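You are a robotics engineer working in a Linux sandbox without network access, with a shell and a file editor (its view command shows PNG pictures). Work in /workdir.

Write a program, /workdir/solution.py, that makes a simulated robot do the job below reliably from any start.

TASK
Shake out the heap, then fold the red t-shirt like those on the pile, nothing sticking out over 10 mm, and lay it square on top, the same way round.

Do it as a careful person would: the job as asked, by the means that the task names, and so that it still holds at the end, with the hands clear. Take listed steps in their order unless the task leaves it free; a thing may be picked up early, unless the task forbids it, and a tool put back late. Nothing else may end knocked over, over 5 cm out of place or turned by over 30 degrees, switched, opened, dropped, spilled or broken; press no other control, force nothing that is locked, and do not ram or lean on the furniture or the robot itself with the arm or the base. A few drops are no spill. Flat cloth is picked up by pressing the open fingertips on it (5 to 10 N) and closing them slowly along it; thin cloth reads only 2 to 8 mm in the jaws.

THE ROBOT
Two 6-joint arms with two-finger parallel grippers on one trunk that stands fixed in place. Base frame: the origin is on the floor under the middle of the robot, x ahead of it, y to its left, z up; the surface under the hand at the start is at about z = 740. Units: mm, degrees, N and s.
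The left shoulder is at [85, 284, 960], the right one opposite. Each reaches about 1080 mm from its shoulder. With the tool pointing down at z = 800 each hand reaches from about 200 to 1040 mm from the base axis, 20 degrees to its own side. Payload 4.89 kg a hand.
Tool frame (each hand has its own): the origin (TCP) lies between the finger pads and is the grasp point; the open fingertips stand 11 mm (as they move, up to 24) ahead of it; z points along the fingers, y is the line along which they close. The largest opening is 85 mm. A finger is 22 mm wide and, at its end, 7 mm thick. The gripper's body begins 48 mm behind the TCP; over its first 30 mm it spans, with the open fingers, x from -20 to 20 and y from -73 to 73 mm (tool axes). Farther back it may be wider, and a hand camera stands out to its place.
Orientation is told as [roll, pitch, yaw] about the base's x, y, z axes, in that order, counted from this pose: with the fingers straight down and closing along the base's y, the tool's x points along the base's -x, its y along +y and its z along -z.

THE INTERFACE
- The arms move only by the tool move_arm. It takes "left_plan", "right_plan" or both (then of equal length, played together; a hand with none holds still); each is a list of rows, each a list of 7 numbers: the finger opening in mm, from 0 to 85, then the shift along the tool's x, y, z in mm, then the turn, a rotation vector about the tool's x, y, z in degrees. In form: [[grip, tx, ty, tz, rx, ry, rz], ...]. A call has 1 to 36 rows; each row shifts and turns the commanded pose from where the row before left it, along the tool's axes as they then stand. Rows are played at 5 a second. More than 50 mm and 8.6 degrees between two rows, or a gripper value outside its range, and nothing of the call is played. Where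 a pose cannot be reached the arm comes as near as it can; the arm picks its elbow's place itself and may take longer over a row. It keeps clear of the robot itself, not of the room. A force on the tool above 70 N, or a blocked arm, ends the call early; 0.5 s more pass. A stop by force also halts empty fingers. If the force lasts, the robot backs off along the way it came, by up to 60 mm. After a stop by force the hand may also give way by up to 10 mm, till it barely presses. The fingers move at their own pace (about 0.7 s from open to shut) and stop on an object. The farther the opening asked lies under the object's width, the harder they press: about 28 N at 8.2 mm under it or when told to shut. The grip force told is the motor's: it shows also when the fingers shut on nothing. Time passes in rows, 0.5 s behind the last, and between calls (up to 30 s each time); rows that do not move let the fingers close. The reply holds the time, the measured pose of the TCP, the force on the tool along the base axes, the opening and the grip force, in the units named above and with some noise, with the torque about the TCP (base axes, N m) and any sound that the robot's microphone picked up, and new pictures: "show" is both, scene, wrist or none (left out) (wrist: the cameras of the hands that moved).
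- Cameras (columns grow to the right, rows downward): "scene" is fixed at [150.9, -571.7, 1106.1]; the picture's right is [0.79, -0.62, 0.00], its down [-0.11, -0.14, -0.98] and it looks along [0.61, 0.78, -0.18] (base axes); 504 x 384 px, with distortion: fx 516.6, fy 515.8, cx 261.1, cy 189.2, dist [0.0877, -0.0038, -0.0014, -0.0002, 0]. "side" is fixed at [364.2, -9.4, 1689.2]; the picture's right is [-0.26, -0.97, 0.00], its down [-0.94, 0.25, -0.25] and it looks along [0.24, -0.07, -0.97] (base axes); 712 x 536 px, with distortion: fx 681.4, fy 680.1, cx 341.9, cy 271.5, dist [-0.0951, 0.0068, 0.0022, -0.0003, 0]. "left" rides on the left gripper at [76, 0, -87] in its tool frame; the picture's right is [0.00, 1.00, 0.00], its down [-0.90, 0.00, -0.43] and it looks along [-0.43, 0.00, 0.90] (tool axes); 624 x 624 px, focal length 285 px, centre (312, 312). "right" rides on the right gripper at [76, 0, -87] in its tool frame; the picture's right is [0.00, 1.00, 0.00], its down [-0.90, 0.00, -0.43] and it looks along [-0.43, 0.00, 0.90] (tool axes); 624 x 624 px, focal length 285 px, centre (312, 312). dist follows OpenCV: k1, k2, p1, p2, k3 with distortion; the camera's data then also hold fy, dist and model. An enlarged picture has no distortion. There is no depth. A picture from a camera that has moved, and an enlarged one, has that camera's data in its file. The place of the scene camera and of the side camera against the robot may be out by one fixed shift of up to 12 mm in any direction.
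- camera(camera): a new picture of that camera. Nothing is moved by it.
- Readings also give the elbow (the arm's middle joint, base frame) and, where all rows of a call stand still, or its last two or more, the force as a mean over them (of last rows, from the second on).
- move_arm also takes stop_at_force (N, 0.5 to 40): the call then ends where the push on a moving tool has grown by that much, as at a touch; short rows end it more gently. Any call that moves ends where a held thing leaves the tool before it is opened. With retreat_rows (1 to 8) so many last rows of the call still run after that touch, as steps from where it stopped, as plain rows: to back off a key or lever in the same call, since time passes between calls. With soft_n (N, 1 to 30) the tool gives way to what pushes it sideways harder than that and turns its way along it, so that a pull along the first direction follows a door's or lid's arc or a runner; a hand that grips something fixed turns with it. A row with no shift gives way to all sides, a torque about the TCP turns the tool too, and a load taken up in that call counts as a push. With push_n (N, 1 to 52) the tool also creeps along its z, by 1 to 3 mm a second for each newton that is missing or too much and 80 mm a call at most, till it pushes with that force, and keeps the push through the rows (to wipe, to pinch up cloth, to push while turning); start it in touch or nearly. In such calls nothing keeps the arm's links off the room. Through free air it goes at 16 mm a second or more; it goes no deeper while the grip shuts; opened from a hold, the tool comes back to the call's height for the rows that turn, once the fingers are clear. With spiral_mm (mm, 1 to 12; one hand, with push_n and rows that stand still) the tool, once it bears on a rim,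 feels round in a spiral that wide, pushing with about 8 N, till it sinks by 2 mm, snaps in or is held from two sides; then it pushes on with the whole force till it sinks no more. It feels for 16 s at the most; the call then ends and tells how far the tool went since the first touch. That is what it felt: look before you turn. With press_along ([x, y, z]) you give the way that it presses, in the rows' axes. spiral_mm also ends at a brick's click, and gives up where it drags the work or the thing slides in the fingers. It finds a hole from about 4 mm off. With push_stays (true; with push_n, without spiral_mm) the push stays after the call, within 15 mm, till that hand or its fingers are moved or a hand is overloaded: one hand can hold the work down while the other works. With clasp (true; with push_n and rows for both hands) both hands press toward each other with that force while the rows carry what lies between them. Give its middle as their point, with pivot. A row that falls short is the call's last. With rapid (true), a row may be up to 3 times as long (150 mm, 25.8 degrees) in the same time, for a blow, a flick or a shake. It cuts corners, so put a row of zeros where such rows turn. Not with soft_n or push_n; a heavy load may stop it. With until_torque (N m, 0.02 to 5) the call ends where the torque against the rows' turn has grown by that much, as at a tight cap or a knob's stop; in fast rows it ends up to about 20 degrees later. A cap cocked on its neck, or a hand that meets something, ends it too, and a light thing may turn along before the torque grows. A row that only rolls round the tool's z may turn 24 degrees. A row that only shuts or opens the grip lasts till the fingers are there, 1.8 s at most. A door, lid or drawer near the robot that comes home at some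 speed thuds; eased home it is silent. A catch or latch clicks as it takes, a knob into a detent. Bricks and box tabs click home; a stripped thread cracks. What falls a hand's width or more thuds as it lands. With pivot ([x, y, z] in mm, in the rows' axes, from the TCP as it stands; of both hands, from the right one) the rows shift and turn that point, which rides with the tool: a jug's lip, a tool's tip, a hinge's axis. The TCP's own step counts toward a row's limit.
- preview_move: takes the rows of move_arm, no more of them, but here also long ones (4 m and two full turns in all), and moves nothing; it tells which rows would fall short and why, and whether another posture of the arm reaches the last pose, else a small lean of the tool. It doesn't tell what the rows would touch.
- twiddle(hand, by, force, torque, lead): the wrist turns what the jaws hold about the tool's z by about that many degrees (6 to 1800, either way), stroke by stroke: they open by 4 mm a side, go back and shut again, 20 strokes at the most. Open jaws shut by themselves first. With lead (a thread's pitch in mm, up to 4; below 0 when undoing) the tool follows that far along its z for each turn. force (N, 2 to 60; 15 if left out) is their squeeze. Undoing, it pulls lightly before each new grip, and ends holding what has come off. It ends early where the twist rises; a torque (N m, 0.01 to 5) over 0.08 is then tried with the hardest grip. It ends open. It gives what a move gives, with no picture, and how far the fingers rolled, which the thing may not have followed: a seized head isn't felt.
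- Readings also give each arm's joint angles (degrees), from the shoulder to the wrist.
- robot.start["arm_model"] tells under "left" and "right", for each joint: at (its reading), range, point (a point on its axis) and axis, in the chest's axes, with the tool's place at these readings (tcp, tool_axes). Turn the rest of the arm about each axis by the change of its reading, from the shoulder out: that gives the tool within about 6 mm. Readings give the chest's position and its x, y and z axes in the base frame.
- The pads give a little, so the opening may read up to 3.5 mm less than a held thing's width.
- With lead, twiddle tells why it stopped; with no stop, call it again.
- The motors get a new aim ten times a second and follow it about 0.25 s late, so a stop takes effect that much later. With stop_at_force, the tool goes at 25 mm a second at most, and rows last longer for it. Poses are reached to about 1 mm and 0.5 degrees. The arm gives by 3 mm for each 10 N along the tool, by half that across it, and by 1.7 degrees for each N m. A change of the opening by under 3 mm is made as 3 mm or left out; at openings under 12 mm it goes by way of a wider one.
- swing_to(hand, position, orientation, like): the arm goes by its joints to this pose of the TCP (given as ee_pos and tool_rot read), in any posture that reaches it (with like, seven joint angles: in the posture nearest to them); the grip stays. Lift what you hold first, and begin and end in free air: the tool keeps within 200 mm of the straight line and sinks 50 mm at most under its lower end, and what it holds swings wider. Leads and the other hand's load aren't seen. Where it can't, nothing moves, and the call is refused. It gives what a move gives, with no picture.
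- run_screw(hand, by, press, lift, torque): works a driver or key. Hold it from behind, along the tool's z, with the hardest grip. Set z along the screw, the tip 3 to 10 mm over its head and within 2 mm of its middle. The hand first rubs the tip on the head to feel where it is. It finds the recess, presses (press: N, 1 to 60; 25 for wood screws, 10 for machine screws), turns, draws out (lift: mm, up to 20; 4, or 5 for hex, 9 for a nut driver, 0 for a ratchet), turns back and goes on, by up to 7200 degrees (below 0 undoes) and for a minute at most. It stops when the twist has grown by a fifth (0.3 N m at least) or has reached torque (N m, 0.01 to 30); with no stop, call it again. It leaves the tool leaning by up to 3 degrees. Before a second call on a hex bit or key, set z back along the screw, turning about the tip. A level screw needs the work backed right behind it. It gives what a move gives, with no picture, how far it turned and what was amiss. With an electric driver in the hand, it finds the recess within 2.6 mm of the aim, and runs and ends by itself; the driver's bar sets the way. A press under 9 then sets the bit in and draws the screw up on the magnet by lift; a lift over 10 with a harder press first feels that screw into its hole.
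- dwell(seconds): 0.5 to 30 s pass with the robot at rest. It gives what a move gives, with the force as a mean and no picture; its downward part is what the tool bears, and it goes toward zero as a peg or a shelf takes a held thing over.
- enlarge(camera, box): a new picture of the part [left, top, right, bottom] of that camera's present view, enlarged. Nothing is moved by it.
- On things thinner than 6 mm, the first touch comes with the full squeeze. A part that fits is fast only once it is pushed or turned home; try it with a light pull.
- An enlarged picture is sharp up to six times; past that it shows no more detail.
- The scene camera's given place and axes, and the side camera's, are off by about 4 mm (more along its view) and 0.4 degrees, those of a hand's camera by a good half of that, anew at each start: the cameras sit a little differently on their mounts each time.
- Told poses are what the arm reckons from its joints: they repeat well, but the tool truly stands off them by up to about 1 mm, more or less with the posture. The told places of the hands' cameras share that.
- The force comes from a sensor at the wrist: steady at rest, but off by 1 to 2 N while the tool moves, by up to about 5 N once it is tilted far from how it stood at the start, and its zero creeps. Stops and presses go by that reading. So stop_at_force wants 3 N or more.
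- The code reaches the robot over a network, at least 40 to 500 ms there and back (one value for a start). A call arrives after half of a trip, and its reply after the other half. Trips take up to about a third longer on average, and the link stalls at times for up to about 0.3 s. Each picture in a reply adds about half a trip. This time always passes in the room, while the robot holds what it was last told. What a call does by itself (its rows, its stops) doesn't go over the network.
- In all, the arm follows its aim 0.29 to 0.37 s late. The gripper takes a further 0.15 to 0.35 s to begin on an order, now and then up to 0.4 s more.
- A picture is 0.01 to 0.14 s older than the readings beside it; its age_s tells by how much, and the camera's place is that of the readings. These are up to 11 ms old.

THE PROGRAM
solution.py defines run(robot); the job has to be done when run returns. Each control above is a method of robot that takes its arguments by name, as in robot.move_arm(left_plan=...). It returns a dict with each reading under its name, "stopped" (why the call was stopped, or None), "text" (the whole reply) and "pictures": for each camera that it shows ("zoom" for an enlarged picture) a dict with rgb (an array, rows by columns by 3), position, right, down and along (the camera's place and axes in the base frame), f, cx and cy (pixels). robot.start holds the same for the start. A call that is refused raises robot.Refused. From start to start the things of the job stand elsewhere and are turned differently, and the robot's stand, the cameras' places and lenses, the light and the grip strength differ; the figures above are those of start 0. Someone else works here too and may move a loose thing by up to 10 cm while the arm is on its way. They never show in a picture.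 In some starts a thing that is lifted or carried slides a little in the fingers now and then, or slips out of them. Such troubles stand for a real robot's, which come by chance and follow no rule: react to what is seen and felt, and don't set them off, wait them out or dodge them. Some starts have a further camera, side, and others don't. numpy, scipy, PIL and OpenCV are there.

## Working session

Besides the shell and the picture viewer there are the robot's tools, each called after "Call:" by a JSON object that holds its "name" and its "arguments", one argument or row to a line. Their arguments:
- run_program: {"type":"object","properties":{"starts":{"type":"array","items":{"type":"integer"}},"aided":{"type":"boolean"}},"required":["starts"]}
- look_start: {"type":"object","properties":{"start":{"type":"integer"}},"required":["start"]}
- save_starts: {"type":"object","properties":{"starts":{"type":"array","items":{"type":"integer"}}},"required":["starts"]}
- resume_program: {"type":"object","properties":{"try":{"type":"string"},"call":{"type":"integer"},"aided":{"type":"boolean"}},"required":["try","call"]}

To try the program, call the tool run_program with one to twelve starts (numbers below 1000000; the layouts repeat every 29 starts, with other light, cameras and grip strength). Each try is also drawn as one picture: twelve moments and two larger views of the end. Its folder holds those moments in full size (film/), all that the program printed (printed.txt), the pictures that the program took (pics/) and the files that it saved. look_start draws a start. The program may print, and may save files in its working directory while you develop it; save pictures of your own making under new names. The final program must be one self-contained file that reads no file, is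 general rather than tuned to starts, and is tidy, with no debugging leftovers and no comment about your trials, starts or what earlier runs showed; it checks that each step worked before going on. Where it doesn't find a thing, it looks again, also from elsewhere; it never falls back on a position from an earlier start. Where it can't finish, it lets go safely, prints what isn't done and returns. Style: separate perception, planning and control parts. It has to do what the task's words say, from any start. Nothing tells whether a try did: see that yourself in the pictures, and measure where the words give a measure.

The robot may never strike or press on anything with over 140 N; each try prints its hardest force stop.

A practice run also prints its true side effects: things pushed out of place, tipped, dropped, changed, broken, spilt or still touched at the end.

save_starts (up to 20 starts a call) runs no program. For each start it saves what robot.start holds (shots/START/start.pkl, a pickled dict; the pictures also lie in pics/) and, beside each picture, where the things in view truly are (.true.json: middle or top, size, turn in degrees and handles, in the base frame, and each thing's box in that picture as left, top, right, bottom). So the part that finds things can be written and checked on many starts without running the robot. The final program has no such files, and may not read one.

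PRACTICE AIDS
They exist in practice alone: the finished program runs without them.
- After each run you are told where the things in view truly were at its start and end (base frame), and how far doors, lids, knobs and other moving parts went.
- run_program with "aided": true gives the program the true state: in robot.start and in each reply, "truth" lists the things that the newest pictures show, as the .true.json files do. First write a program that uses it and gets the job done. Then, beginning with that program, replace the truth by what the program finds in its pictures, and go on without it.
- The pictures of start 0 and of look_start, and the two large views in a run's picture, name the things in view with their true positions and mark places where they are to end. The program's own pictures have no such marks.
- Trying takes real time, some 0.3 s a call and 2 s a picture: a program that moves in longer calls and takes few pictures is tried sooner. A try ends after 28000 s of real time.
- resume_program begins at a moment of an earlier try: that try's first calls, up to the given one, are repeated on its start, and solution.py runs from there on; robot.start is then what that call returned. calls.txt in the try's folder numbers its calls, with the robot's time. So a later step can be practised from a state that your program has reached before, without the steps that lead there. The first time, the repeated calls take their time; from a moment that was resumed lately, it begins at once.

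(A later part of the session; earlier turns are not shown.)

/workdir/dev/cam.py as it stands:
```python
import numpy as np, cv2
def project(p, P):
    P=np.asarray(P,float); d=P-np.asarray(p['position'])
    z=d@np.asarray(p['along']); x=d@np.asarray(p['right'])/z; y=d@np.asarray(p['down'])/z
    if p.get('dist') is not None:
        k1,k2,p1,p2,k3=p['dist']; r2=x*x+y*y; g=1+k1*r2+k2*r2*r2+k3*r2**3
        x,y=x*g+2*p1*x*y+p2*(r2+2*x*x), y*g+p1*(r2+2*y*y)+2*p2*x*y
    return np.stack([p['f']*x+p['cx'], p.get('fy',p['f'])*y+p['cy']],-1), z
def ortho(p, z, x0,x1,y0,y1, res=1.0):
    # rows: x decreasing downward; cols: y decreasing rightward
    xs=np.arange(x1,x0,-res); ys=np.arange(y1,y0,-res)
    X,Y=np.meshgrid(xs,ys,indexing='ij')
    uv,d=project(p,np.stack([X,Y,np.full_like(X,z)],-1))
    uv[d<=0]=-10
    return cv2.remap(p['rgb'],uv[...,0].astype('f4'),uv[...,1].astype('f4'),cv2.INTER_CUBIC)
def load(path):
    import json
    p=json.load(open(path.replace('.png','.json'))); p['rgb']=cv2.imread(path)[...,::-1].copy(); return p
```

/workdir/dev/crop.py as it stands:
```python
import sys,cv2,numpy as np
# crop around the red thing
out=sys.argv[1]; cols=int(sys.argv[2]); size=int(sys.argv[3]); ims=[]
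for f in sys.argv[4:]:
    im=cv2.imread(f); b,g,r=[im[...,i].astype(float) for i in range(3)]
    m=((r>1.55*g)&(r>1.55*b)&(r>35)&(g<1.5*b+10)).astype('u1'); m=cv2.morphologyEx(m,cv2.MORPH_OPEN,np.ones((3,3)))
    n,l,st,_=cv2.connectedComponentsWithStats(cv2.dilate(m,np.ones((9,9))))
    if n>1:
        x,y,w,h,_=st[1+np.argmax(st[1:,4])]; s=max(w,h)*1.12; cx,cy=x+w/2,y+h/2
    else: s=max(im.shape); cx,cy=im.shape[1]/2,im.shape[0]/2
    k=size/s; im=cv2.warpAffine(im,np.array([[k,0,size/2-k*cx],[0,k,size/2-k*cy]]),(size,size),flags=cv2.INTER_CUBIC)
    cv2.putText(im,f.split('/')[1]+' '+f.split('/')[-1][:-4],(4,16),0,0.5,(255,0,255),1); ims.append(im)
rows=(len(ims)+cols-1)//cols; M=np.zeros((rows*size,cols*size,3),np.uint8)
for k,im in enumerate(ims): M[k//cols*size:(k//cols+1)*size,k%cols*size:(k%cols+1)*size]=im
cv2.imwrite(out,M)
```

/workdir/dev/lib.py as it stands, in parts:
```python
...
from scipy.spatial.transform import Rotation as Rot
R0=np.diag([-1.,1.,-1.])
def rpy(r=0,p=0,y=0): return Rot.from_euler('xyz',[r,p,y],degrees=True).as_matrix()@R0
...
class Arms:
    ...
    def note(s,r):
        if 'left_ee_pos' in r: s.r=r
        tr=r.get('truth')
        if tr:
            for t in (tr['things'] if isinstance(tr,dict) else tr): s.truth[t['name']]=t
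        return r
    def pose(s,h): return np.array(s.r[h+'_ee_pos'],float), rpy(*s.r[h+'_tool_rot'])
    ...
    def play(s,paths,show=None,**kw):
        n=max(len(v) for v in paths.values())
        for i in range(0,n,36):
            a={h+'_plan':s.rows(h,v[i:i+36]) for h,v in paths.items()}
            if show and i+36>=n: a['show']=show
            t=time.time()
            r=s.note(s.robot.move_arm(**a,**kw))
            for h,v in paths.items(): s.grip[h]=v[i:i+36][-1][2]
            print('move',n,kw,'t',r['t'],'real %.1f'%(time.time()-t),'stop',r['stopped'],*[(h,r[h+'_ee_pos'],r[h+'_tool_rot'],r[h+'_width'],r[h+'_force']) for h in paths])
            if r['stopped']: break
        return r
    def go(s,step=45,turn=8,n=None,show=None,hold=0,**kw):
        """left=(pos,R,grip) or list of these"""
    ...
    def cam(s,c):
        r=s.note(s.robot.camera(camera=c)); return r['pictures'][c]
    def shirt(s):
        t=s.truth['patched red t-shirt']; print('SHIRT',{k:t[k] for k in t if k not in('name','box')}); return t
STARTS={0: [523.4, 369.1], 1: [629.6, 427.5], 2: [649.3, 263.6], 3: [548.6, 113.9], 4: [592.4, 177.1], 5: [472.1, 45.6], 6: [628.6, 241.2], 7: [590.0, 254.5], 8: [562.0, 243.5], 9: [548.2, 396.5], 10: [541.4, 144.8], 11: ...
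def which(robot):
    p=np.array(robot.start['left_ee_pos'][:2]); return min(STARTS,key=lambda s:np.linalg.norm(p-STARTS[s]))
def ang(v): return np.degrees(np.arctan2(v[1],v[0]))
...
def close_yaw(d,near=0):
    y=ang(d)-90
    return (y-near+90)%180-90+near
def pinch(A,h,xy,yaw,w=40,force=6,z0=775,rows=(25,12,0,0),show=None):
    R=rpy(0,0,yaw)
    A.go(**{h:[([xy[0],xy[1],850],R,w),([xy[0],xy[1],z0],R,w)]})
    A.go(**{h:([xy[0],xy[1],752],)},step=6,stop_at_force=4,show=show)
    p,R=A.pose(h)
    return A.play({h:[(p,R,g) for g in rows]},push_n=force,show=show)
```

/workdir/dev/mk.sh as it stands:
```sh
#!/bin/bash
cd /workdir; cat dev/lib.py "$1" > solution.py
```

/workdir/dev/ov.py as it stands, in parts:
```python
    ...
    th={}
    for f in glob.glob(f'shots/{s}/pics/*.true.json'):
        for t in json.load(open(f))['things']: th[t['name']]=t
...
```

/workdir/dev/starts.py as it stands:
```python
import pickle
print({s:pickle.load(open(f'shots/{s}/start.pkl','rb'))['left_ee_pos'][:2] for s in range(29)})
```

View /workdir/dev/a.png

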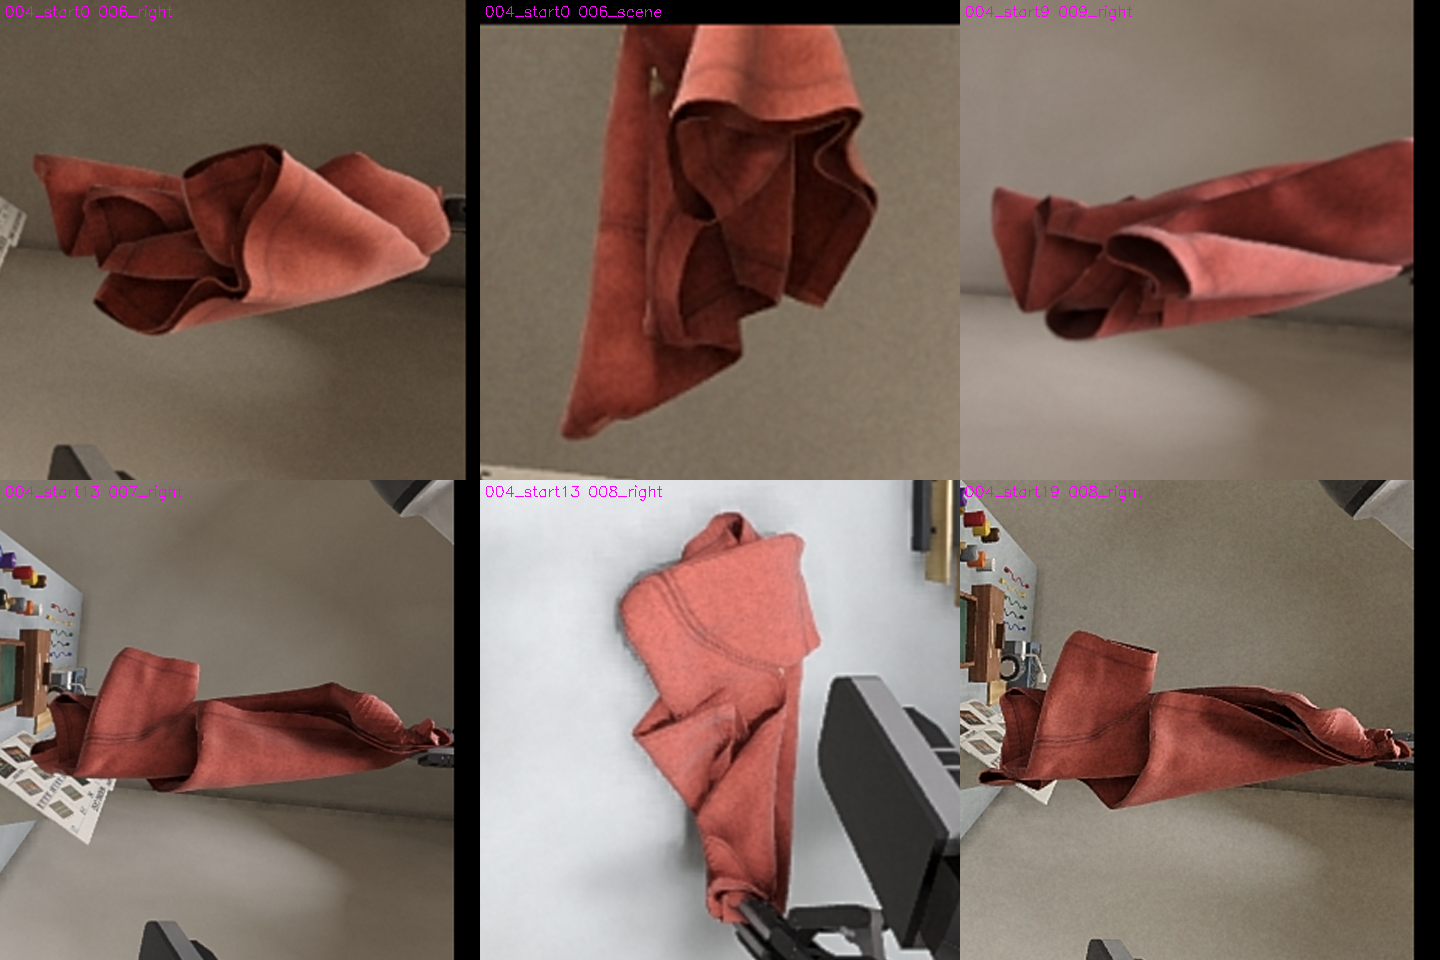

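```bash
cd /workdir; python3 - <<'E'
s=open('dev/lib.py').read()
s=s.replace("R0=np.diag","def log(*a):\n    with open('log.txt','a') as f: print(*a,file=f)\nR0=np.diag",1).replace("print('move'","log('move'").replace("print('SHIRT',{k:t[k] for k in t if k not in('name','box')})","log('SHIRT',{k:t[k] for k in ('centre','own_corners','neck','lies_open')})")
s+='''
def Rz(a): return Rot.from_euler('z',a,degrees=True).as_matrix()
def overhead(A,h,xy,z=1150):
    o='left' if h=='right' else 'right'; sg=1 if o=='left' else -1
    A.go(**{h:([xy[0]+60,xy[1],z],rpy(0,15,0),85),o:([520,xy[1]+sg*400,1100],rpy(0,0,0),85)})
    A.cam(h); A.note(A.robot.enlarge(camera=h,box=[112,40,512,440])); return A.shirt()
'''
open('dev/lib.py','w').write(s)
E
cat > dev/e3.py <<'E'

def run(robot):
    A=Arms(robot); t=A.shirt(); c=np.array(t['centre']); s=which(robot); oc=np.array(t['own_corners'])
    V={0:1,9:2,13:3,19:4,22:1,8:2,21:3,17:4}[s]
    ref=oc[3,:2]-oc[0,:2]; a=np.radians(ang(ref)-ang([15,132])); M=np.array([[np.cos(a),-np.sin(a)],[np.sin(a),np.cos(a)]])
    loc=lambda p: c[:2]+M@(np.array(p)-[722,109])
    xy=loc([652,45] if s in (0,9,13,19) else [655,30]); d=M@[1,0.]
    A.go(right=([500,-350,1000],rpy(0,0,0),85))
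    yaw=close_yaw(d,90)
    pinch(A,'left',xy,yaw,show='wrist',rows=(0,0))
    y0=c[1]; top=np.array([620,y0,1330.]); psi=70
    side=rpy(0,-80,psi); u=side[:,2]
    A.go(left=[([xy[0],xy[1],950],),(top,)],right=([520,y0-400,1050],side),show='both',hold=3); t=A.shirt()
    k={1:3,2:1,3:2,4:2}[V]
    if V in (1,2):
        oc=np.array(t['own_corners']); turn=(ang(-u)-ang(oc[k]-oc.mean(0))+180)%360-180; log('turn',turn)
        lo,hi=-140,140
        ny=float(np.clip(yaw+turn,lo,hi)) if lo-20<yaw+turn<hi+20 else float(np.clip((yaw+turn+180)%360-180,lo,hi))
        A.go(left=[(None,rpy(0,0,(yaw+ny)/2)),(None,rpy(0,0,ny))],show='both',hold=5); A.cam('right'); t=A.shirt()
    P=np.array(t['own_corners'][k])+[0,0,5]
    A.go(right=[(P-120*u,side,60)],show='wrist')
    A.go(right=[(P+5*u,side,60)],step=25,show='wrist')
    A.go(right=(None,None,0),hold=2,show='wrist'); t=A.shirt()
    if V==4:
        A.go(left=(None,None,85),hold=2)
        A.go(left=[(top+[0,250,0],rpy(0,0,0)),([520,y0+400,1050],rpy(0,-80,-70))],right=[(P+[0,-50,100],),([620,y0,1330],rpy(0,-10,psi))],hold=3,show='both'); A.shirt()
        A.go(right=(None,rpy(0,-10,psi-90)),hold=3); A.cam('left'); A.shirt()
        return
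    D=np.linalg.norm(np.array(t['own_corners'][k])-t['own_corners'][0]); log('D',D)
    Rl=A.pose('left')[1]
    half=max(D/2,110)
    A.go(left=([620,y0+half,1200],Rl),right=([620,y0-half,1190],rpy(0,-30,90)),step=25,hold=2,show='both'); A.shirt()
    for i in range(8):
        half+=10
        r=A.go(left=([620,y0+half,1200],),right=([620,y0-half,1190],),hold=2)
        if i==0: f0=r['left_force'][1]-r['right_force'][1]
        if abs(r['left_force'][1]-r['right_force'][1]-f0)>4: break
    A.cam('scene'); A.cam('side'); A.shirt(); half-=8
    A.go(left=[([820,y0+half,1120],),([400,y0+half,790],)],right=[([820,y0-half,1120],),([400,y0-half,785],)],show='both'); A.shirt()
    A.go(left=(None,None,60),right=(None,None,60),hold=2)
    A.go(left=([400,y0+half+30,950],),right=([400,y0-half-30,950],))
    overhead(A,'left',[580,y0])
E
dev/mk.sh dev/e3.py
```

```text
(no output)
```

Call:
{"name": "run_program", "arguments": {
  "starts": [0,9,13,19,22,8,21,17],
  "aided": true
}}

```text
start 0: the program ran to its end; ended at 47 s after 22 calls; force stops 0; side effects: none; picture: runs/005_start0/film.png
truly, at the start (base frame, mm): patched red t-shirt middle [722.0, 109.0, 763.0], its own corners (two of the hem, then the upper outer ends) [[643.0, 63.0, 742.0], [728.0, 29.0, 755.0], [802.0, 42.0, 751.0], [658.0, 195.0, 741.0]], the middle of its top edge [835.0, 109.0, 755.0], 24% lying open; short divider middle [545.0, 383.0, 757.0], turned -180.0 degrees; long divider middle [545.0, 418.0, 757.0], turned -180.0 degrees; short divider middle [545.0, 453.0, 757.0], turned -180.0 degrees; divider holder middle [545.0, 453.0, 746.0], turned -90.0 degrees; long divider middle [545.0, 488.0, 757.0], turned -180.0 degrees; folded yellow t-shirt middle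 [618.0, -203.0, 770.0], turned -73.0 degrees; short divider middle [545.0, 523.0, 757.0], turned -180.0 degrees; green button tube middle [398.0, 487.0, 762.0], turned -90.0 degrees; folded blue t-shirt middle [621.0, -193.0, 750.0], turned -76.0 degrees; pink chalk shaker middle [332.0, 450.0, 760.0], turned -90.0 degrees; blue darning wool middle [332.0, 525.0, 761.0], turned -90.0 degrees; number four slice middle [605.0, -500.0, 749.0], turned -180.0 degrees
truly, at the end (base frame, mm): patched red t-shirt middle [493.0, 167.0, 748.0], its own corners (two of the hem, then the upper outer ends) [[387.0, 269.0, 764.0], [561.0, 370.0, 748.0], [703.0, 155.0, 742.0], [427.0, 49.0, 759.0]], the middle of its top edge [550.0, 8.0, 747.0], 72% lying open; folded yellow t-shirt middle [618.0, -203.0, 770.0], turned -73.0 degrees; folded blue t-shirt middle [621.0, -193.0, 750.0], turned -76.0 degrees; number four slice middle [605.0, -500.0, 749.0], turned -180.0 degrees

start 9: the program ran to its end; ended at 49 s after 21 calls; force stops 0; side effects: none; picture: runs/005_start9/film.png
truly, at the start (base frame, mm): patched red t-shirt middle [677.0, 174.0, 763.0], its own corners (two of the hem, then the upper outer ends) [[599.0, 127.0, 742.0], [685.0, 94.0, 755.0], [758.0, 108.0, 751.0], [612.0, 259.0, 741.0]], the middle of its top edge [790.0, 176.0, 755.0], 24% lying open; short divider middle [545.0, 483.0, 757.0], turned -180.0 degrees; long divider middle [545.0, 518.0, 757.0], turned -180.0 degrees; folded yellow t-shirt middle [617.0, -132.0, 770.0], turned -73.0 degrees; short divider middle [545.0, 553.0, 757.0], turned -180.0 degrees; divider holder middle [545.0, 553.0, 746.0], turned -90.0 degrees; folded blue t-shirt middle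 [620.0, -122.0, 750.0], turned -76.0 degrees; long divider middle [545.0, 588.0, 757.0], turned -180.0 degrees; short divider middle [545.0, 623.0, 757.0], turned -180.0 degrees; green button tube middle [398.0, 587.0, 762.0], turned -90.0 degrees; pink chalk shaker middle [332.0, 550.0, 760.0], turned -90.0 degrees; blue darning wool middle [332.0, 625.0, 761.0], turned -90.0 degrees
truly, at the end (base frame, mm): patched red t-shirt middle [474.0, 106.0, 749.0], its own corners (two of the hem, then the upper outer ends) [[325.0, 214.0, 742.0], [398.0, 44.0, 784.0], [685.0, 89.0, 746.0], [478.0, 41.0, 761.0]], the middle of its top edge [582.0, 9.0, 742.0], 51% lying open; folded yellow t-shirt middle [617.0, -132.0, 770.0], turned -73.0 degrees; folded blue t-shirt middle [620.0, -122.0, 750.0], turned -76.0 degrees; number four slice middle [605.0, -400.0, 749.0], turned -180.0 degrees; number two slice middle [725.0, -401.0, 749.0], turned -180.0 degrees; number three slice middle [605.0, -486.0, 749.0], turned -180.0 degrees

start 13: the program ran to its end; ended at 45 s after 20 calls; force stops 0; side effects: none; picture: runs/005_start13/film.png
truly, at the start (base frame, mm): patched red t-shirt middle [723.0, 85.0, 763.0], its own corners (two of the hem, then the upper outer ends) [[632.0, 82.0, 742.0], [691.0, 11.0, 755.0], [762.0, -12.0, 751.0], [708.0, 191.0, 741.0]], the middle of its top edge [823.0, 32.0, 755.0], 24% lying open; folded yellow t-shirt middle [610.0, -224.0, 770.0], turned -85.0 degrees; folded blue t-shirt middle [616.0, -217.0, 750.0], turned -88.0 degrees; short divider middle [595.0, 333.0, 757.0], turned -180.0 degrees; long divider middle [595.0, 368.0, 757.0], turned -180.0 degrees; short divider middle [595.0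, 403.0, 757.0], turned -180.0 degrees; divider holder middle [595.0, 403.0, 746.0], turned -90.0 degrees; long divider middle [595.0, 438.0, 757.0], turned -180.0 degrees; green button tube middle [448.0, 437.0, 762.0], turned -90.0 degrees; short divider middle [595.0, 473.0, 757.0], turned -180.0 degrees; pink chalk shaker middle [382.0, 400.0, 760.0], turned -90.0 degrees; blue darning wool middle [382.0, 475.0, 761.0], turned -90.0 degrees
truly, at the end (base frame, mm): patched red t-shirt middle [464.0, 166.0, 751.0], its own corners (two of the hem, then the upper outer ends) [[383.0, 309.0, 745.0], [492.0, 187.0, 741.0], [400.0, 130.0, 770.0], [663.0, 234.0, 747.0]], the middle of its top edge [540.0, 28.0, 742.0], 54% lying open; folded yellow t-shirt middle [610.0, -224.0, 770.0], turned -85.0 degrees; folded blue t-shirt middle [616.0, -217.0, 750.0], turned -88.0 degrees; number four slice middle [655.0, -550.0, 749.0], turned -180.0 degrees

start 19: the program ran to its end; ended at 37 s after 12 calls; force stops 0; side effects: mended tee is still touched; picture: runs/005_start19/film.png
truly, at the start (base frame, mm): patched red t-shirt middle [670.0, 78.0, 763.0], its own corners (two of the hem, then the upper outer ends) [[584.0, 47.0, 742.0], [661.0, -2.0, 755.0], [736.0, -2.0, 751.0], [622.0, 174.0, 741.0]], the middle of its top edge [780.0, 58.0, 755.0], 24% lying open; long divider middle [495.0, 368.0, 757.0], turned -180.0 degrees; short divider middle [495.0, 333.0, 757.0], turned -180.0 degrees; short divider middle [495.0, 403.0, 757.0], turned -180.0 degrees; long divider middle [495.0, 438.0, 757.0], turned -180.0 degrees; divider holder middle [495.0, 403.0, 746.0], turned -90.0 degrees; folded yellow t-shirt middle [729.0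, -192.0, 770.0], turned -111.0 degrees; short divider middle [495.0, 473.0, 757.0], turned -180.0 degrees; folded blue t-shirt middle [732.0, -189.0, 750.0], turned -114.0 degrees; leaflet middle [749.0, 625.0, 873.0], turned -90.0 degrees; green button tube middle [348.0, 437.0, 762.0], turned -90.0 degrees; pink chalk shaker middle [282.0, 400.0, 760.0], turned -90.0 degrees
truly, at the end (base frame, mm): patched red t-shirt middle [632.0, 95.0, 1069.0], its own corners (two of the hem, then the upper outer ends) [[634.0, 145.0, 868.0], [645.0, 167.0, 1018.0], [629.0, 81.0, 1300.0], [606.0, 72.0, 881.0]], the middle of its top edge [641.0, 13.0, 1103.0], 12% lying open; short divider middle [495.0, 473.0, 757.0], turned -180.0 degrees; long divider middle [495.0, 438.0, 757.0], turned -180.0 degrees; short divider middle [495.0, 403.0, 757.0], turned -180.0 degrees; long divider middle [495.0, 368.0, 757.0], turned -180.0 degrees; divider holder middle [495.0, 403.0, 746.0], turned -90.0 degrees; short divider middle [495.0, 333.0, 757.0], turned -180.0 degrees; green button tube middle [348.0, 437.0, 762.0], turned -90.0 degrees; leaflet middle [749.0, 625.0, 873.0], turned -90.0 degrees; blue darning wool middle [282.0, 475.0, 761.0], turned -90.0 degrees; pink chalk shaker middle [282.0, 400.0, 760.0], turned -90.0 degrees

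start 22: the program ran to its end; ended at 44 s after 22 calls; force stops 0; side effects: none; picture: runs/005_start22/film.png
truly, at the start (base frame, mm): patched red t-shirt middle [667.0, 97.0, 763.0], its own corners (two of the hem, then the upper outer ends) [[581.0, 69.0, 742.0], [657.0, 17.0, 755.0], [732.0, 15.0, 751.0], [623.0, 195.0, 741.0]], the middle of its top edge [778.0, 74.0, 755.0], 24% lying open; folded yellow t-shirt middle [542.0, -186.0, 770.0], turned -72.0 degrees; folded blue t-shirt middle [545.0, -176.0, 750.0], turned -75.0 degrees; short divider middle [495.0, 433.0, 757.0], turned -180.0 degrees; long divider middle [495.0, 468.0, 757.0], turned -180.0 degrees; short divider middle [495.0, 503.0, 757.0], turned -180.0 degrees; long divider middle [495.0, 538.0, 757.0], turned -180.0 degrees; divider holder middle [495.0, 503.0, 746.0], turned -90.0 degrees; short divider middle [495.0, 573.0, 757.0], turned -180.0 degrees; green button tube middle [348.0, 538.0, 762.0], turned -90.0 degrees; number two slice middle [675.0, -451.0, 749.0], turned -180.0 degrees; number four slice middle [555.0, -449.0, 749.0], turned -180.0 degrees; leaflet middle [748.0, 725.0, 873.0], turned -90.0 degrees; pink chalk shaker middle [282.0, 500.0, 760.0], turned -90.0 degrees; blue darning wool middle [282.0, 575.0, 761.0], turned -90.0 degrees; hem plate middle [778.0, -460.0, 744.0], turned 90.0 degrees
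truly, at the end (base frame, mm): patched red t-shirt middle [484.0, 164.0, 747.0], its own corners (two of the hem, then the upper outer ends) [[372.0, 252.0, 766.0], [511.0, 303.0, 774.0], [707.0, 170.0, 750.0], [421.0, 29.0, 766.0]], the middle of its top edge [547.0, 16.0, 746.0], 70% lying open; folded yellow t-shirt middle [542.0, -186.0, 770.0], turned -72.0 degrees; folded blue t-shirt middle [545.0, -176.0, 750.0], turned -75.0 degrees; number four slice middle [555.0, -449.0, 749.0], turned -180.0 degrees; number two slice middle [675.0, -451.0, 749.0], turned -180.0 degrees; number three slice middle [555.0, -536.0, 749.0], turned -180.0 degrees; number eight slice middle [675.0, -533.0, 749.0], turned -180.0 degrees

start 8: the program ran to its end; ended at 57 s after 27 calls; force stops 0; side effects: none; picture: runs/005_start8/film.png
truly, at the start (base frame, mm): patched red t-shirt middle [634.0, 61.0, 763.0], its own corners (two of the hem, then the upper outer ends) [[546.0, 38.0, 742.0], [619.0, -18.0, 755.0], [693.0, -24.0, 751.0], [595.0, 161.0, 741.0]], the middle of its top edge [743.0, 32.0, 755.0], 24% lying open; short divider middle [495.0, 333.0, 757.0], turned -180.0 degrees; long divider middle [495.0, 368.0, 757.0], turned -180.0 degrees; short divider middle [495.0, 403.0, 757.0], turned -180.0 degrees; divider holder middle [495.0, 403.0, 746.0], turned -90.0 degrees; long divider middle [495.0, 438.0, 757.0], turned -180.0 degrees; short divider middle [495.0, 473.0, 757.0], turned -180.0 degrees; folded yellow t-shirt middle [660.0, -244.0, 770.0], turned -94.0 degrees; folded blue t-shirt middle [666.0, -240.0, 750.0], turned -96.0 degrees; green button tube middle [348.0, 437.0, 762.0], turned -90.0 degrees; pink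 chalk shaker middle [282.0, 400.0, 760.0], turned -90.0 degrees; blue darning wool middle [282.0, 475.0, 761.0], turned -90.0 degrees
truly, at the end (base frame, mm): patched red t-shirt middle [592.0, 260.0, 755.0], its own corners (two of the hem, then the upper outer ends) [[397.0, 249.0, 742.0], [523.0, 236.0, 742.0], [779.0, 312.0, 746.0], [614.0, 219.0, 741.0]], the middle of its top edge [695.0, 260.0, 742.0], 35% lying open; folded yellow t-shirt middle [660.0, -244.0, 770.0], turned -94.0 degrees; folded blue t-shirt middle [666.0, -240.0, 750.0], turned -96.0 degrees; number four slice middle [555.0, -550.0, 749.0], turned -180.0 degrees; number two slice middle [675.0, -551.0, 749.0], turned -180.0 degrees

start 21: the program ran to its end; ended at 43 s after 19 calls; force stops 0; side effects: none; picture: runs/005_start21/film.png
truly, at the start (base frame, mm): patched red t-shirt middle [659.0, 38.0, 763.0], its own corners (two of the hem, then the upper outer ends) [[573.0, 8.0, 742.0], [649.0, -42.0, 755.0], [724.0, -43.0, 751.0], [612.0, 135.0, 741.0]], the middle of its top edge [769.0, 17.0, 755.0], 24% lying open; short divider middle [545.0, 383.0, 757.0], turned -180.0 degrees; long divider middle [545.0, 418.0, 757.0], turned -180.0 degrees; short divider middle [545.0, 453.0, 757.0], turned -180.0 degrees; folded yellow t-shirt middle [597.0, -225.0, 770.0], turned -102.0 degrees; divider holder middle [545.0, 453.0, 746.0], turned -90.0 degrees; long divider middle [545.0, 488.0, 757.0], turned -180.0 degrees; folded blue t-shirt middle [601.0, -222.0, 750.0], turned -104.0 degrees; short divider middle [545.0, 523.0, 757.0], turned -180.0 degrees; green button tube middle [398.0, 487.0, 762.0], turned -90.0 degrees; leaflet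 middle [799.0, 675.0, 873.0], turned -90.0 degrees; pink chalk shaker middle [332.0, 450.0, 760.0], turned -90.0 degrees; blue darning wool middle [332.0, 525.0, 761.0], turned -90.0 degrees
truly, at the end (base frame, mm): patched red t-shirt middle [468.0, 117.0, 749.0], its own corners (two of the hem, then the upper outer ends) [[396.0, 266.0, 747.0], [504.0, 141.0, 742.0], [383.0, 35.0, 777.0], [671.0, 189.0, 747.0]], the middle of its top edge [549.0, -18.0, 742.0], 61% lying open; folded yellow t-shirt middle [597.0, -225.0, 770.0], turned -102.0 degrees; folded blue t-shirt middle [601.0, -222.0, 750.0], turned -104.0 degrees; number four slice middle [605.0, -500.0, 749.0], turned -180.0 degrees; number three slice middle [605.0, -586.0, 749.0], turned -180.0 degrees; number two slice middle [725.0, -501.0, 749.0], turned -180.0 degrees

start 17: the program ran to its end; ended at 33 s after 12 calls; force stops 0; side effects: mended tee is still touched; picture: runs/005_start17/film.png
truly, at the start (base frame, mm): patched red t-shirt middle [731.0, 107.0, 763.0], its own corners (two of the hem, then the upper outer ends) [[645.0, 79.0, 742.0], [721.0, 27.0, 755.0], [796.0, 25.0, 751.0], [687.0, 205.0, 741.0]], the middle of its top edge [842.0, 84.0, 755.0], 24% lying open; long divider middle [595.0, 468.0, 757.0], turned -180.0 degrees; short divider middle [595.0, 433.0, 757.0], turned -180.0 degrees; short divider middle [595.0, 503.0, 757.0], turned -180.0 degrees; long divider middle [595.0, 538.0, 757.0], turned -180.0 degrees; divider holder middle [595.0, 503.0, 746.0], turned -90.0 degrees; short divider middle [595.0, 573.0, 757.0], turned -180.0 degrees; green button tube middle [448.0, 537.0, 762.0], turned -90.0 degrees; folded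 yellow t-shirt middle [765.0, -111.0, 770.0], turned -80.0 degrees; folded blue t-shirt middle [769.0, -101.0, 750.0], turned -82.0 degrees; pink chalk shaker middle [382.0, 500.0, 760.0], turned -90.0 degrees; leaflet middle [849.0, 725.0, 873.0], turned -90.0 degrees; blue darning wool middle [382.0, 575.0, 761.0], turned -90.0 degrees; number four slice middle [655.0, -450.0, 749.0], turned -180.0 degrees
truly, at the end (base frame, mm): patched red t-shirt middle [629.0, 123.0, 1073.0], its own corners (two of the hem, then the upper outer ends) [[564.0, 80.0, 874.0], [622.0, 78.0, 1018.0], [619.0, 98.0, 1300.0], [652.0, 122.0, 884.0]], the middle of its top edge [642.0, 49.0, 1108.0], 11% lying open; short divider middle [595.0, 503.0, 757.0], turned -180.0 degrees; long divider middle [595.0, 468.0, 757.0], turned -180.0 degrees; green button tube middle [448.0, 537.0, 762.0], turned -90.0 degrees; long divider middle [595.0, 538.0, 757.0], turned -180.0 degrees; short divider middle [595.0, 433.0, 757.0], turned -180.0 degrees; short divider middle [595.0, 573.0, 757.0], turned -180.0 degrees; divider holder middle [595.0, 503.0, 746.0], turned -90.0 degrees; pink chalk shaker middle [382.0, 500.0, 760.0], turned -90.0 degrees; blue darning wool middle [382.0, 575.0, 761.0], turned -90.0 degrees
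```

```bash
cd /workdir; ls runs runs/005_start0
```

```text
runs:
003_start0
004_start0
004_start13
004_start19
004_start9
005_start0
005_start13
005_start17
005_start19
005_start21
005_start22
005_start8
005_start9

runs/005_start0:
calls.txt
film
film.png
log.txt
pics
printed.txt
solution.py
```

```bash
cd /workdir; for s in 0 9 13 19 22 8 21 17; do echo -n "$s: "; grep -o "real [0-9.]*" runs/005_start$s/log.txt | awk '{s+=$2} END {print s}'; done; python3 dev/crop.py dev/a.png 3 520 $(for s in 0 22 9 8 13 21; do ls runs/005_start$s/pics/*zoom*.png | tail -1; done); cat $(ls runs/005_start0/pics/*zoom*.json); sed 's/stopped in row.*got//' runs/005_start0/log.txt | cut -c1-260 | tail -22
```

```text
0: 756.6
9: 842.4
13: 668.5
19: 603.5
22: 647.6
8: 772
21: 675.3
17: 518.2
{"position": [589.5, 107.8, 1253.3], "right": [-0.002, 1.0, 0.0015], "down": [0.9831, 0.0016, 0.1826], "along": [0.1826, 0.0018, -0.9831], "f": 444.9, "cx": 312.0, "cy": 424.3, "age_s": 0.028}move 25 {} t 15.2 real 170.7 stop None ('left', [622.0, 109.5, 1327.2], [-0.1, -0.1, 90.1], 3.2, [0.0, 0.1, -0.3]) ('right', [519.7, -290.7, 1049.7], [-0.5, -79.9, 70.7], 85.3, [-2.2, -1.2, -2.9])
SHIRT {'centre': [629.0, 125.0, 1110.0], 'own_corners': [[607.0, 111.0, 1300.0], [609.0, 64.0, 1120.0], [672.0, 181.0, 941.0], [553.0, 69.0, 1019.0]], 'neck': [638.0, 124.0, 964.0], 'lies_open': 0.11}
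turn 36.949757221493826
move 11 {} t 18.4 real 103.2 stop None ('left', [622.1, 109.4, 1327.7], [-0.1, 0.0, 126.7], 2.8, [0.2, 0.2, -0.6])
SHIRT {'centre': [613.0, 123.0, 1110.0], 'own_corners': [[609.0, 101.0, 1299.0], [639.0, 64.0, 1120.0], [603.0, 189.0, 940.0], [583.0, 33.0, 1021.0]], 'neck': [617.0, 127.0, 963.0], 'lies_open': 0.12}
move 5 {} t 21.1 real 73.6 stop None ('right', [543.2, -78.1, 1047.6], [1.1, -79.8, 68.7], 60.3, [-2.0, -0.5, -2.4])
move 5 {} t 22.9 real 54.2 stop None ('right', [584.6, 37.4, 1026.2], [0.3, -80.4, 69.8], 60.3, [-1.5, -0.8, -2.7])
move 3 {} t 25.4 real 55.6 stop None ('right', [584.7, 37.5, 1026.0], [0.4, -80.4, 69.6], 2.4, [-1.9, -0.9, -2.1])
SHIRT {'centre': [613.0, 123.0, 1110.0], 'own_corners': [[609.0, 101.0, 1299.0], [636.0, 63.0, 1120.0], [608.0, 191.0, 940.0], [584.0, 36.0, 1016.0]], 'neck': [616.0, 129.0, 963.0], 'lies_open': 0.11}
D 291.4429618295834
move 10 {} t 28.3 real 66.9 stop None ('left', [618.5, 254.8, 1199.8], [-0.1, 0.0, 126.7], 2.8, [0.4, -0.6, 0.2]) ('right', [619.5, -35.6, 1190.2], [-0.2, -29.9, 90.1], 2.4, [-0.5, -0.5, -0.7])
SHIRT {'centre': [611.0, 149.0, 1048.0], 'own_corners': [[617.0, 243.0, 1174.0], [662.0, 235.0, 989.0], [591.0, 187.0, 818.0], [620.0, -44.0, 1185.0]], 'neck': [611.0, 8.0, 963.0], 'lies_open': 0.14}
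move 3 {} t 30.0 real 29.3 stop None ('left', [620.3, 264.6, 1199.9], [-0.1, 0.0, 126.7], 2.8, [0.0, -1.4, -0.1]) ('right', [619.7, -46.7, 1189.9], [-0.2, -29.9, 90.1], 2.4, [-0.1, 0.5, -0.6])
move 3 {} t 31.4 real 20.6 stop None ('left', [620.0, 274.2, 1200.0], [0.0, 0.1, 126.8], 3.2, [0.3, -3.5, 0.2]) ('right', [619.9, -55.8, 1190.1], [-0.2, -29.9, 90.2], 2.4, [-0.5, 2.2, -1.3])
move 3 {} t 32.8 real 16.2 stop None ('left', [619.7, 283.7, 1200.7], [0.1, 0.3, 126.8], 2.8, [0.5, -6.6, 0.1]) ('right', [619.9, -66.0, 1190.2], [-0.2, -30.0, 90.2], 2.4, [-0.4, 5.5, -1.2])
SHIRT {'centre': [616.0, 150.0, 1067.0], 'own_corners': [[618.0, 271.0, 1176.0], [674.0, 311.0, 989.0], [592.0, 150.0, 852.0], [620.0, -74.0, 1185.0]], 'neck': [608.0, 22.0, 978.0], 'lies_open': 0.18}
move 17 {} t 37.5 real 52.9 stop None ('left', [399.3, 279.8, 791.3], [-0.1, 0.2, 126.8], 3.2, [0.7, -4.0, 0.3]) ('right', [400.4, -61.4, 784.9], [-0.2, -30.0, 90.1], 2.4, [-0.1, 3.3, -1.0])
SHIRT {'centre': [496.0, 150.0, 752.0], 'own_corners': [[398.0, 267.0, 767.0], [561.0, 370.0, 748.0], [703.0, 155.0, 744.0], [401.0, -69.0, 779.0]], 'neck': [574.0, 5.0, 743.0], 'lies_open': 0.71}
move 3 {} t 40.4 real 25.2 stop None ('left', [399.6, 279.8, 791.7], [0.2, 0.2, 126.9], 60.1, [-0.2, 0.0, 0.2]) ('right', [400.4, -61.5, 784.5], [-0.2, -29.9, 90.1], 60.1, [-0.2, -1.2, -1.4])
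move 4 {} t 42.0 real 2.8 stop None ('left', [399.0, 306.6, 949.2], [0.1, 0.1, 126.9], 60.1, [0.3, 0.0, -0.6]) ('right', [399.7, -89.5, 950.5], [-0.3, -30.0, 90.1], 60.1, [-0.6, -0.7, -1.2])
move 16 {} t 46.0 real 5.8 stop None ('left', [640.1, 107.7, 1149.7], [0.1, 14.9, -0.1], 85.3, [-1.6, 1.1, -0.2]) ('right', [520.7, -290.5, 1100.2], [-0.1, -0.2, 0.0], 84.8, [-0.5, -0.4, 0.0])
SHIRT {'centre': [493.0, 167.0, 748.0], 'own_corners': [[387.0, 269.0, 764.0], [561.0, 370.0, 748.0], [703.0, 155.0, 742.0], [427.0, 49.0, 759.0]], 'neck': [550.0, 8.0, 747.0], 'lies_open': 0.72}
```

View /workdir/dev/a.png

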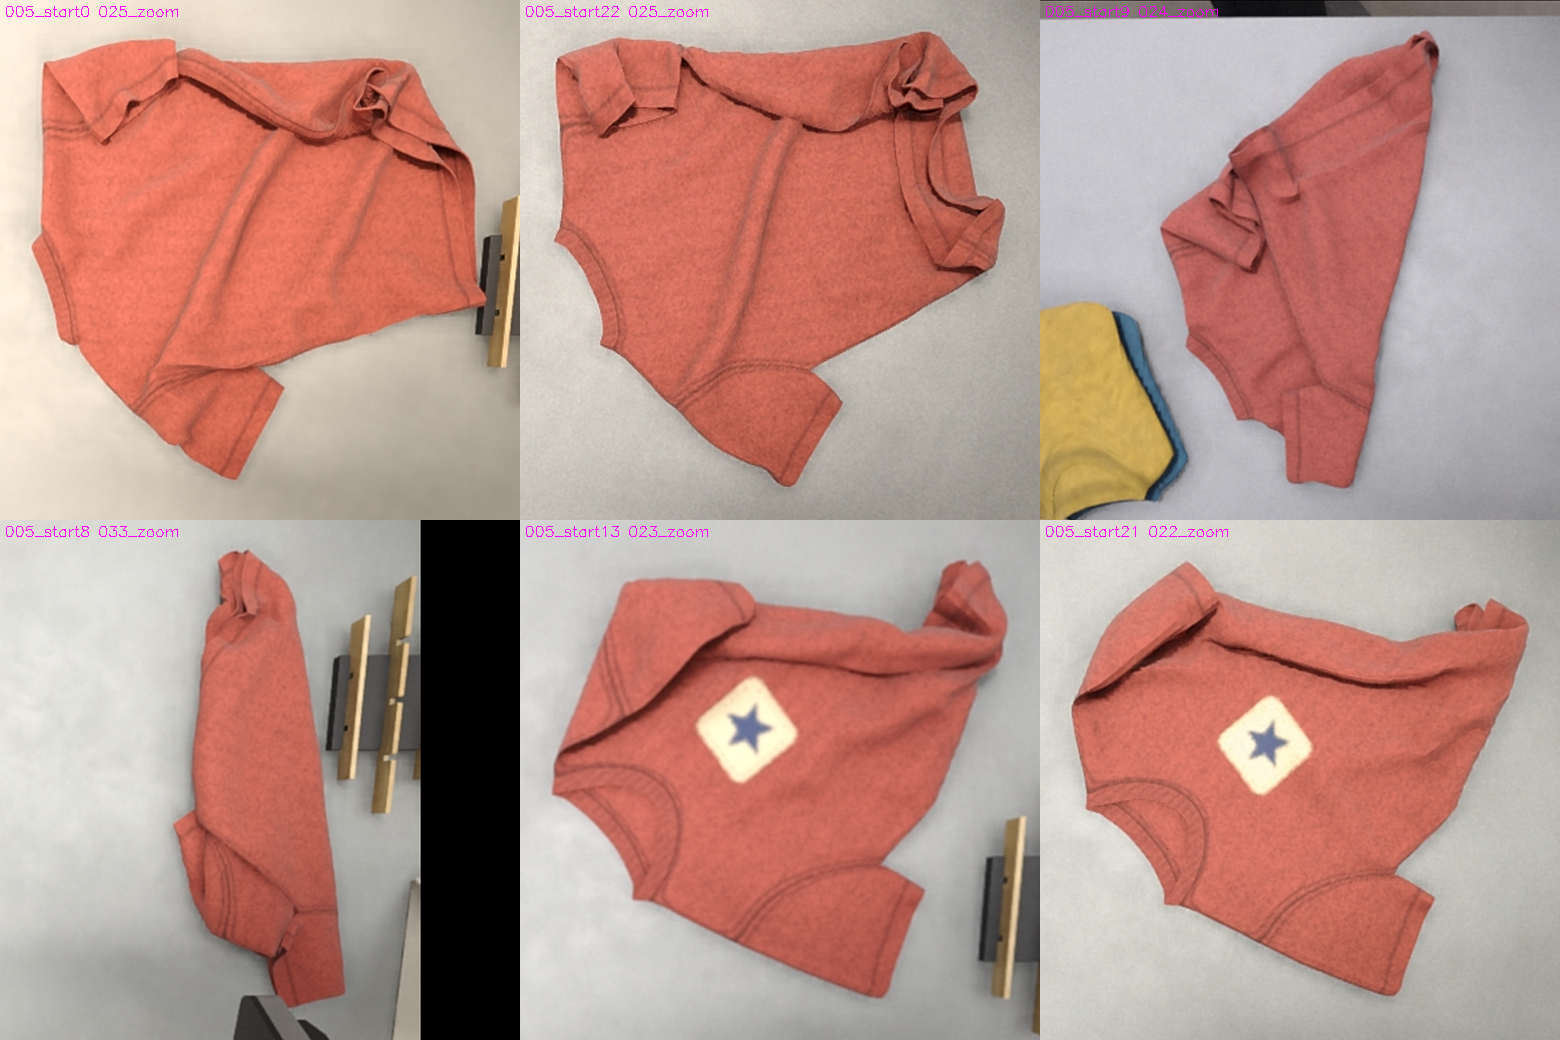

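```bash
cd /workdir; cat > dev/orth.py <<'E'
import sys; sys.path.insert(0,'dev')
from cam import *
# usage: out cols halfsize res z files...
out=sys.argv[1]; cols=int(sys.argv[2]); half=int(sys.argv[3]); res=float(sys.argv[4]); z=float(sys.argv[5]); ims=[]
for f in sys.argv[6:]:
    p=load(f); big=ortho(p,z,200,1100,-700,600,4).astype(float); r,g,b=big[...,0],big[...,1],big[...,2]
    m=((r>1.45*g)&(r>1.45*b)&(r>50)&(g<1.5*b+10)).astype('u1')
    n,l,st,_=cv2.connectedComponentsWithStats(m); x,y,w,h,_=st[1+np.argmax(st[1:,4])]
    cx=round((1100-4*(y+h/2))/10)*10; cy=round((600-4*(x+w/2))/10)*10
    im=np.ascontiguousarray(ortho(p,z,cx-half,cx+half,cy-half,cy+half,res)[...,::-1]); ov=im.copy()
    for v in range(-1000,1200,50):
        a=int((cx+half-v)/res); bb=int((cy+half-v)/res)
        cv2.line(ov,(0,a),(2000,a),(255,0,0),1); cv2.line(ov,(bb,0),(bb,2000),(255,0,0),1)
        if v%100==0: cv2.putText(im,str(v),(2,a-2),0,0.4,(160,0,0),1); cv2.putText(im,str(v),(bb+2,im.shape[0]-4),0,0.4,(160,0,0),1)
    im=cv2.addWeighted(im,0.82,ov,0.18,0)
    cv2.putText(im,f.split('/')[1]+' '+f.split('/')[-1][:-4],(40,16),0,0.5,(255,0,255),1); ims.append(im)
size=ims[0].shape[0]; rows=(len(ims)+cols-1)//cols; M=np.zeros((rows*size,cols*size,3),np.uint8)
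for k,im in enumerate(ims): M[k//cols*size:(k//cols+1)*size,k%cols*size:(k%cols+1)*size]=im[:size,:size]
cv2.imwrite(out,M)
E
python3 dev/orth.py dev/a.png 2 240 0.6 744 $(for s in 0 21; do ls runs/005_start$s/pics/*zoom*.png | tail -1; done)
```

```text
(no output)
```

View /workdir/dev/a.png

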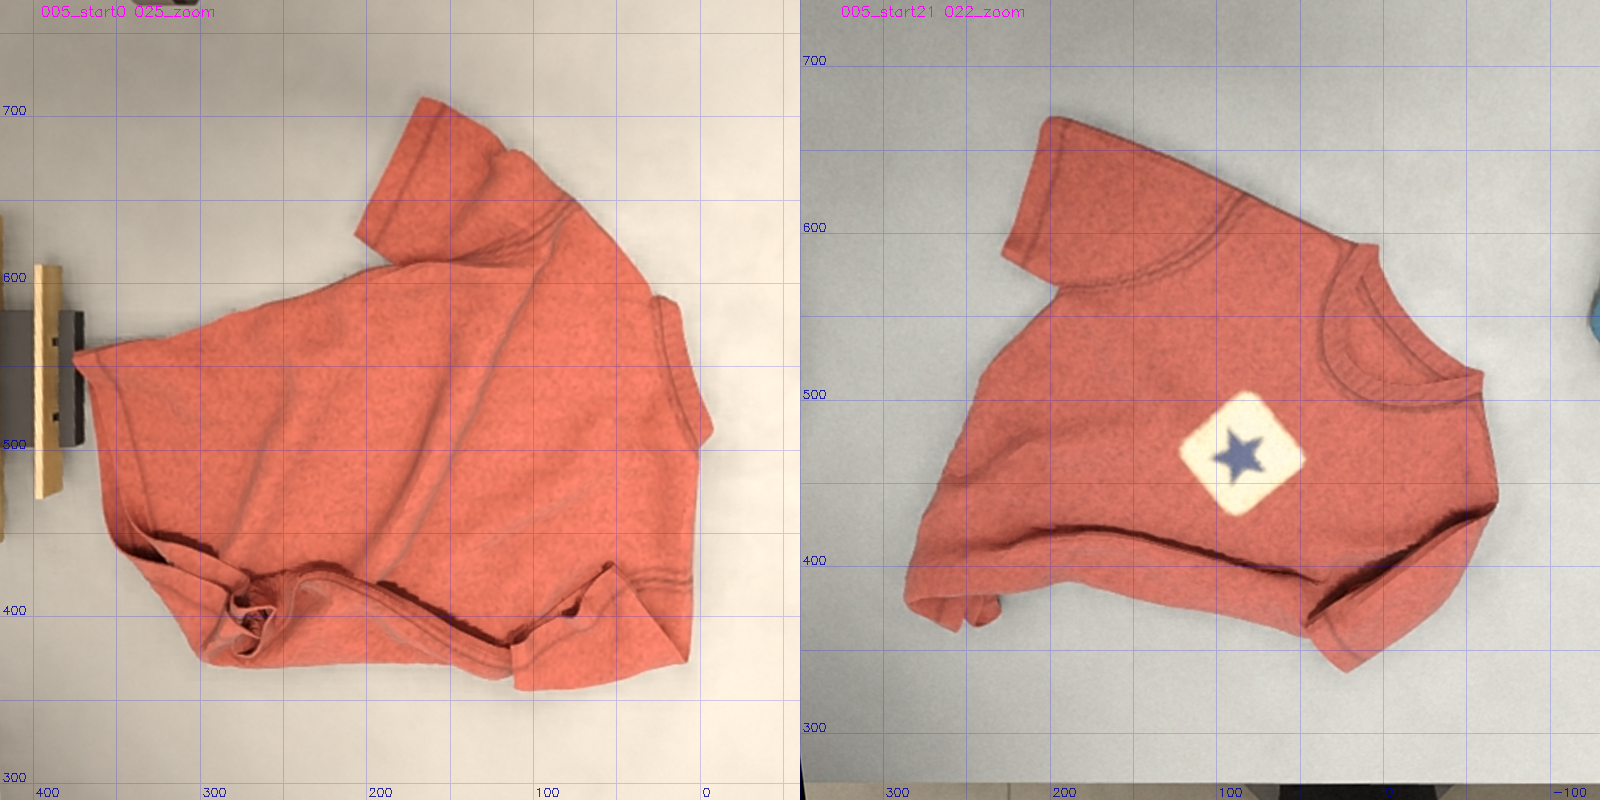

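```bash
cd /workdir; cat > dev/t2.py <<'E'
import sys; sys.path.insert(0,'dev')
from cam import *
import pickle,json,glob
ims=[]
for s in [15,23]:
    st=pickle.load(open(f'shots/{s}/start.pkl','rb'))
    im=np.ascontiguousarray(ortho(st['pictures']['side'],740,0,1200,-800,800,2)[...,::-1])
    for v in range(-800,1300,100):
        a=(1200-v)//2; b=(800-v)//2
        cv2.line(im,(0,a),(12,a),(255,0,0),1); cv2.line(im,(b,0),(b,12),(255,0,0),1); cv2.putText(im,str(v),(14,a+4),0,0.4,(255,0,0),1); cv2.putText(im,str(v),(b-12,24),0,0.4,(255,0,0),1)
    ims.append(im)
cv2.imwrite('dev/a.png',np.hstack(ims))
for s in range(29):
    th={}
    for f in glob.glob(f'shots/{s}/pics/*.true.json'):
        for t in json.load(open(f))['things']: th[t['name']]=t
    h=th.get('divider holder',{}).get('centre'); p=th['folded yellow t-shirt']; 
    print(s,h and h[:2],'pile rel',h and (np.array(p['centre'])-h)[:2],p['yaw']+90,end=' | ')
E
python3 dev/t2.py
```

```text
0 [545.0, 453.0] pile rel [  73. -656.] 17.0 | 1 [595.0, 503.0] pile rel [ 219. -662.] 25.0 | 2 [545.0, 353.0] pile rel [ 248. -613.] -27.0 | 3 [745.0, 153.0] pile rel [  -7. -641.] -36.0 | 4 [495.0, 353.0] pile rel [  71. -608.] -35.0 | 5 [595.0, 203.0] pile rel [ 222. -592.] 12.0 | 6 [645.0, 353.0] pile rel [  54. -690.] -12.0 | 7 [545.0, 353.0] pile rel [ 224. -644.] 31.0 | 8 [495.0, 403.0] pile rel [ 165. -647.] -4.0 | 9 [545.0, 553.0] pile rel [  72. -685.] 17.0 | 10 [495.0, 303.0] pile rel [ 219. -601.] 2.0 | 11 [545.0, 353.0] pile rel [ 105. -661.] 11.0 | 12 [495.0, 303.0] pile rel [ 107. -648.] 29.0 | 13 [595.0, 403.0] pile rel [  15. -627.] 5.0 | 14 [495.0, 303.0] pile rel [ 259. -639.] 29.0 | 15 [545.0, 353.0] pile rel [ 244. -633.] -34.0 | 16 [695.0, 303.0] pile rel [  14. -574.] -1.0 | 17 [595.0, 503.0] pile rel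 [ 170. -614.] 10.0 | 18 [495.0, 403.0] pile rel [ 189. -641.] -11.0 | 19 [495.0, 403.0] pile rel [ 234. -595.] -21.0 | 20 [545.0, 353.0] pile rel [ 238. -604.] 3.0 | 21 [545.0, 453.0] pile rel [  52. -678.] -12.0 | 22 [495.0, 503.0] pile rel [  47. -689.] 18.0 | 23 [545.0, 403.0] pile rel [  44. -653.] 23.0 | 24 [495.0, 303.0] pile rel [ 112. -626.] -3.0 | 25 [645.0, 353.0] pile rel [  -1. -599.] -37.0 | 26 [645.0, 353.0] pile rel [ 160. -656.] -31.0 | 27 [595.0, 353.0] pile rel [ 132. -612.] -5.0 | 28 [645.0, 253.0] pile rel [ 112. -617.] -1.0 | 
```

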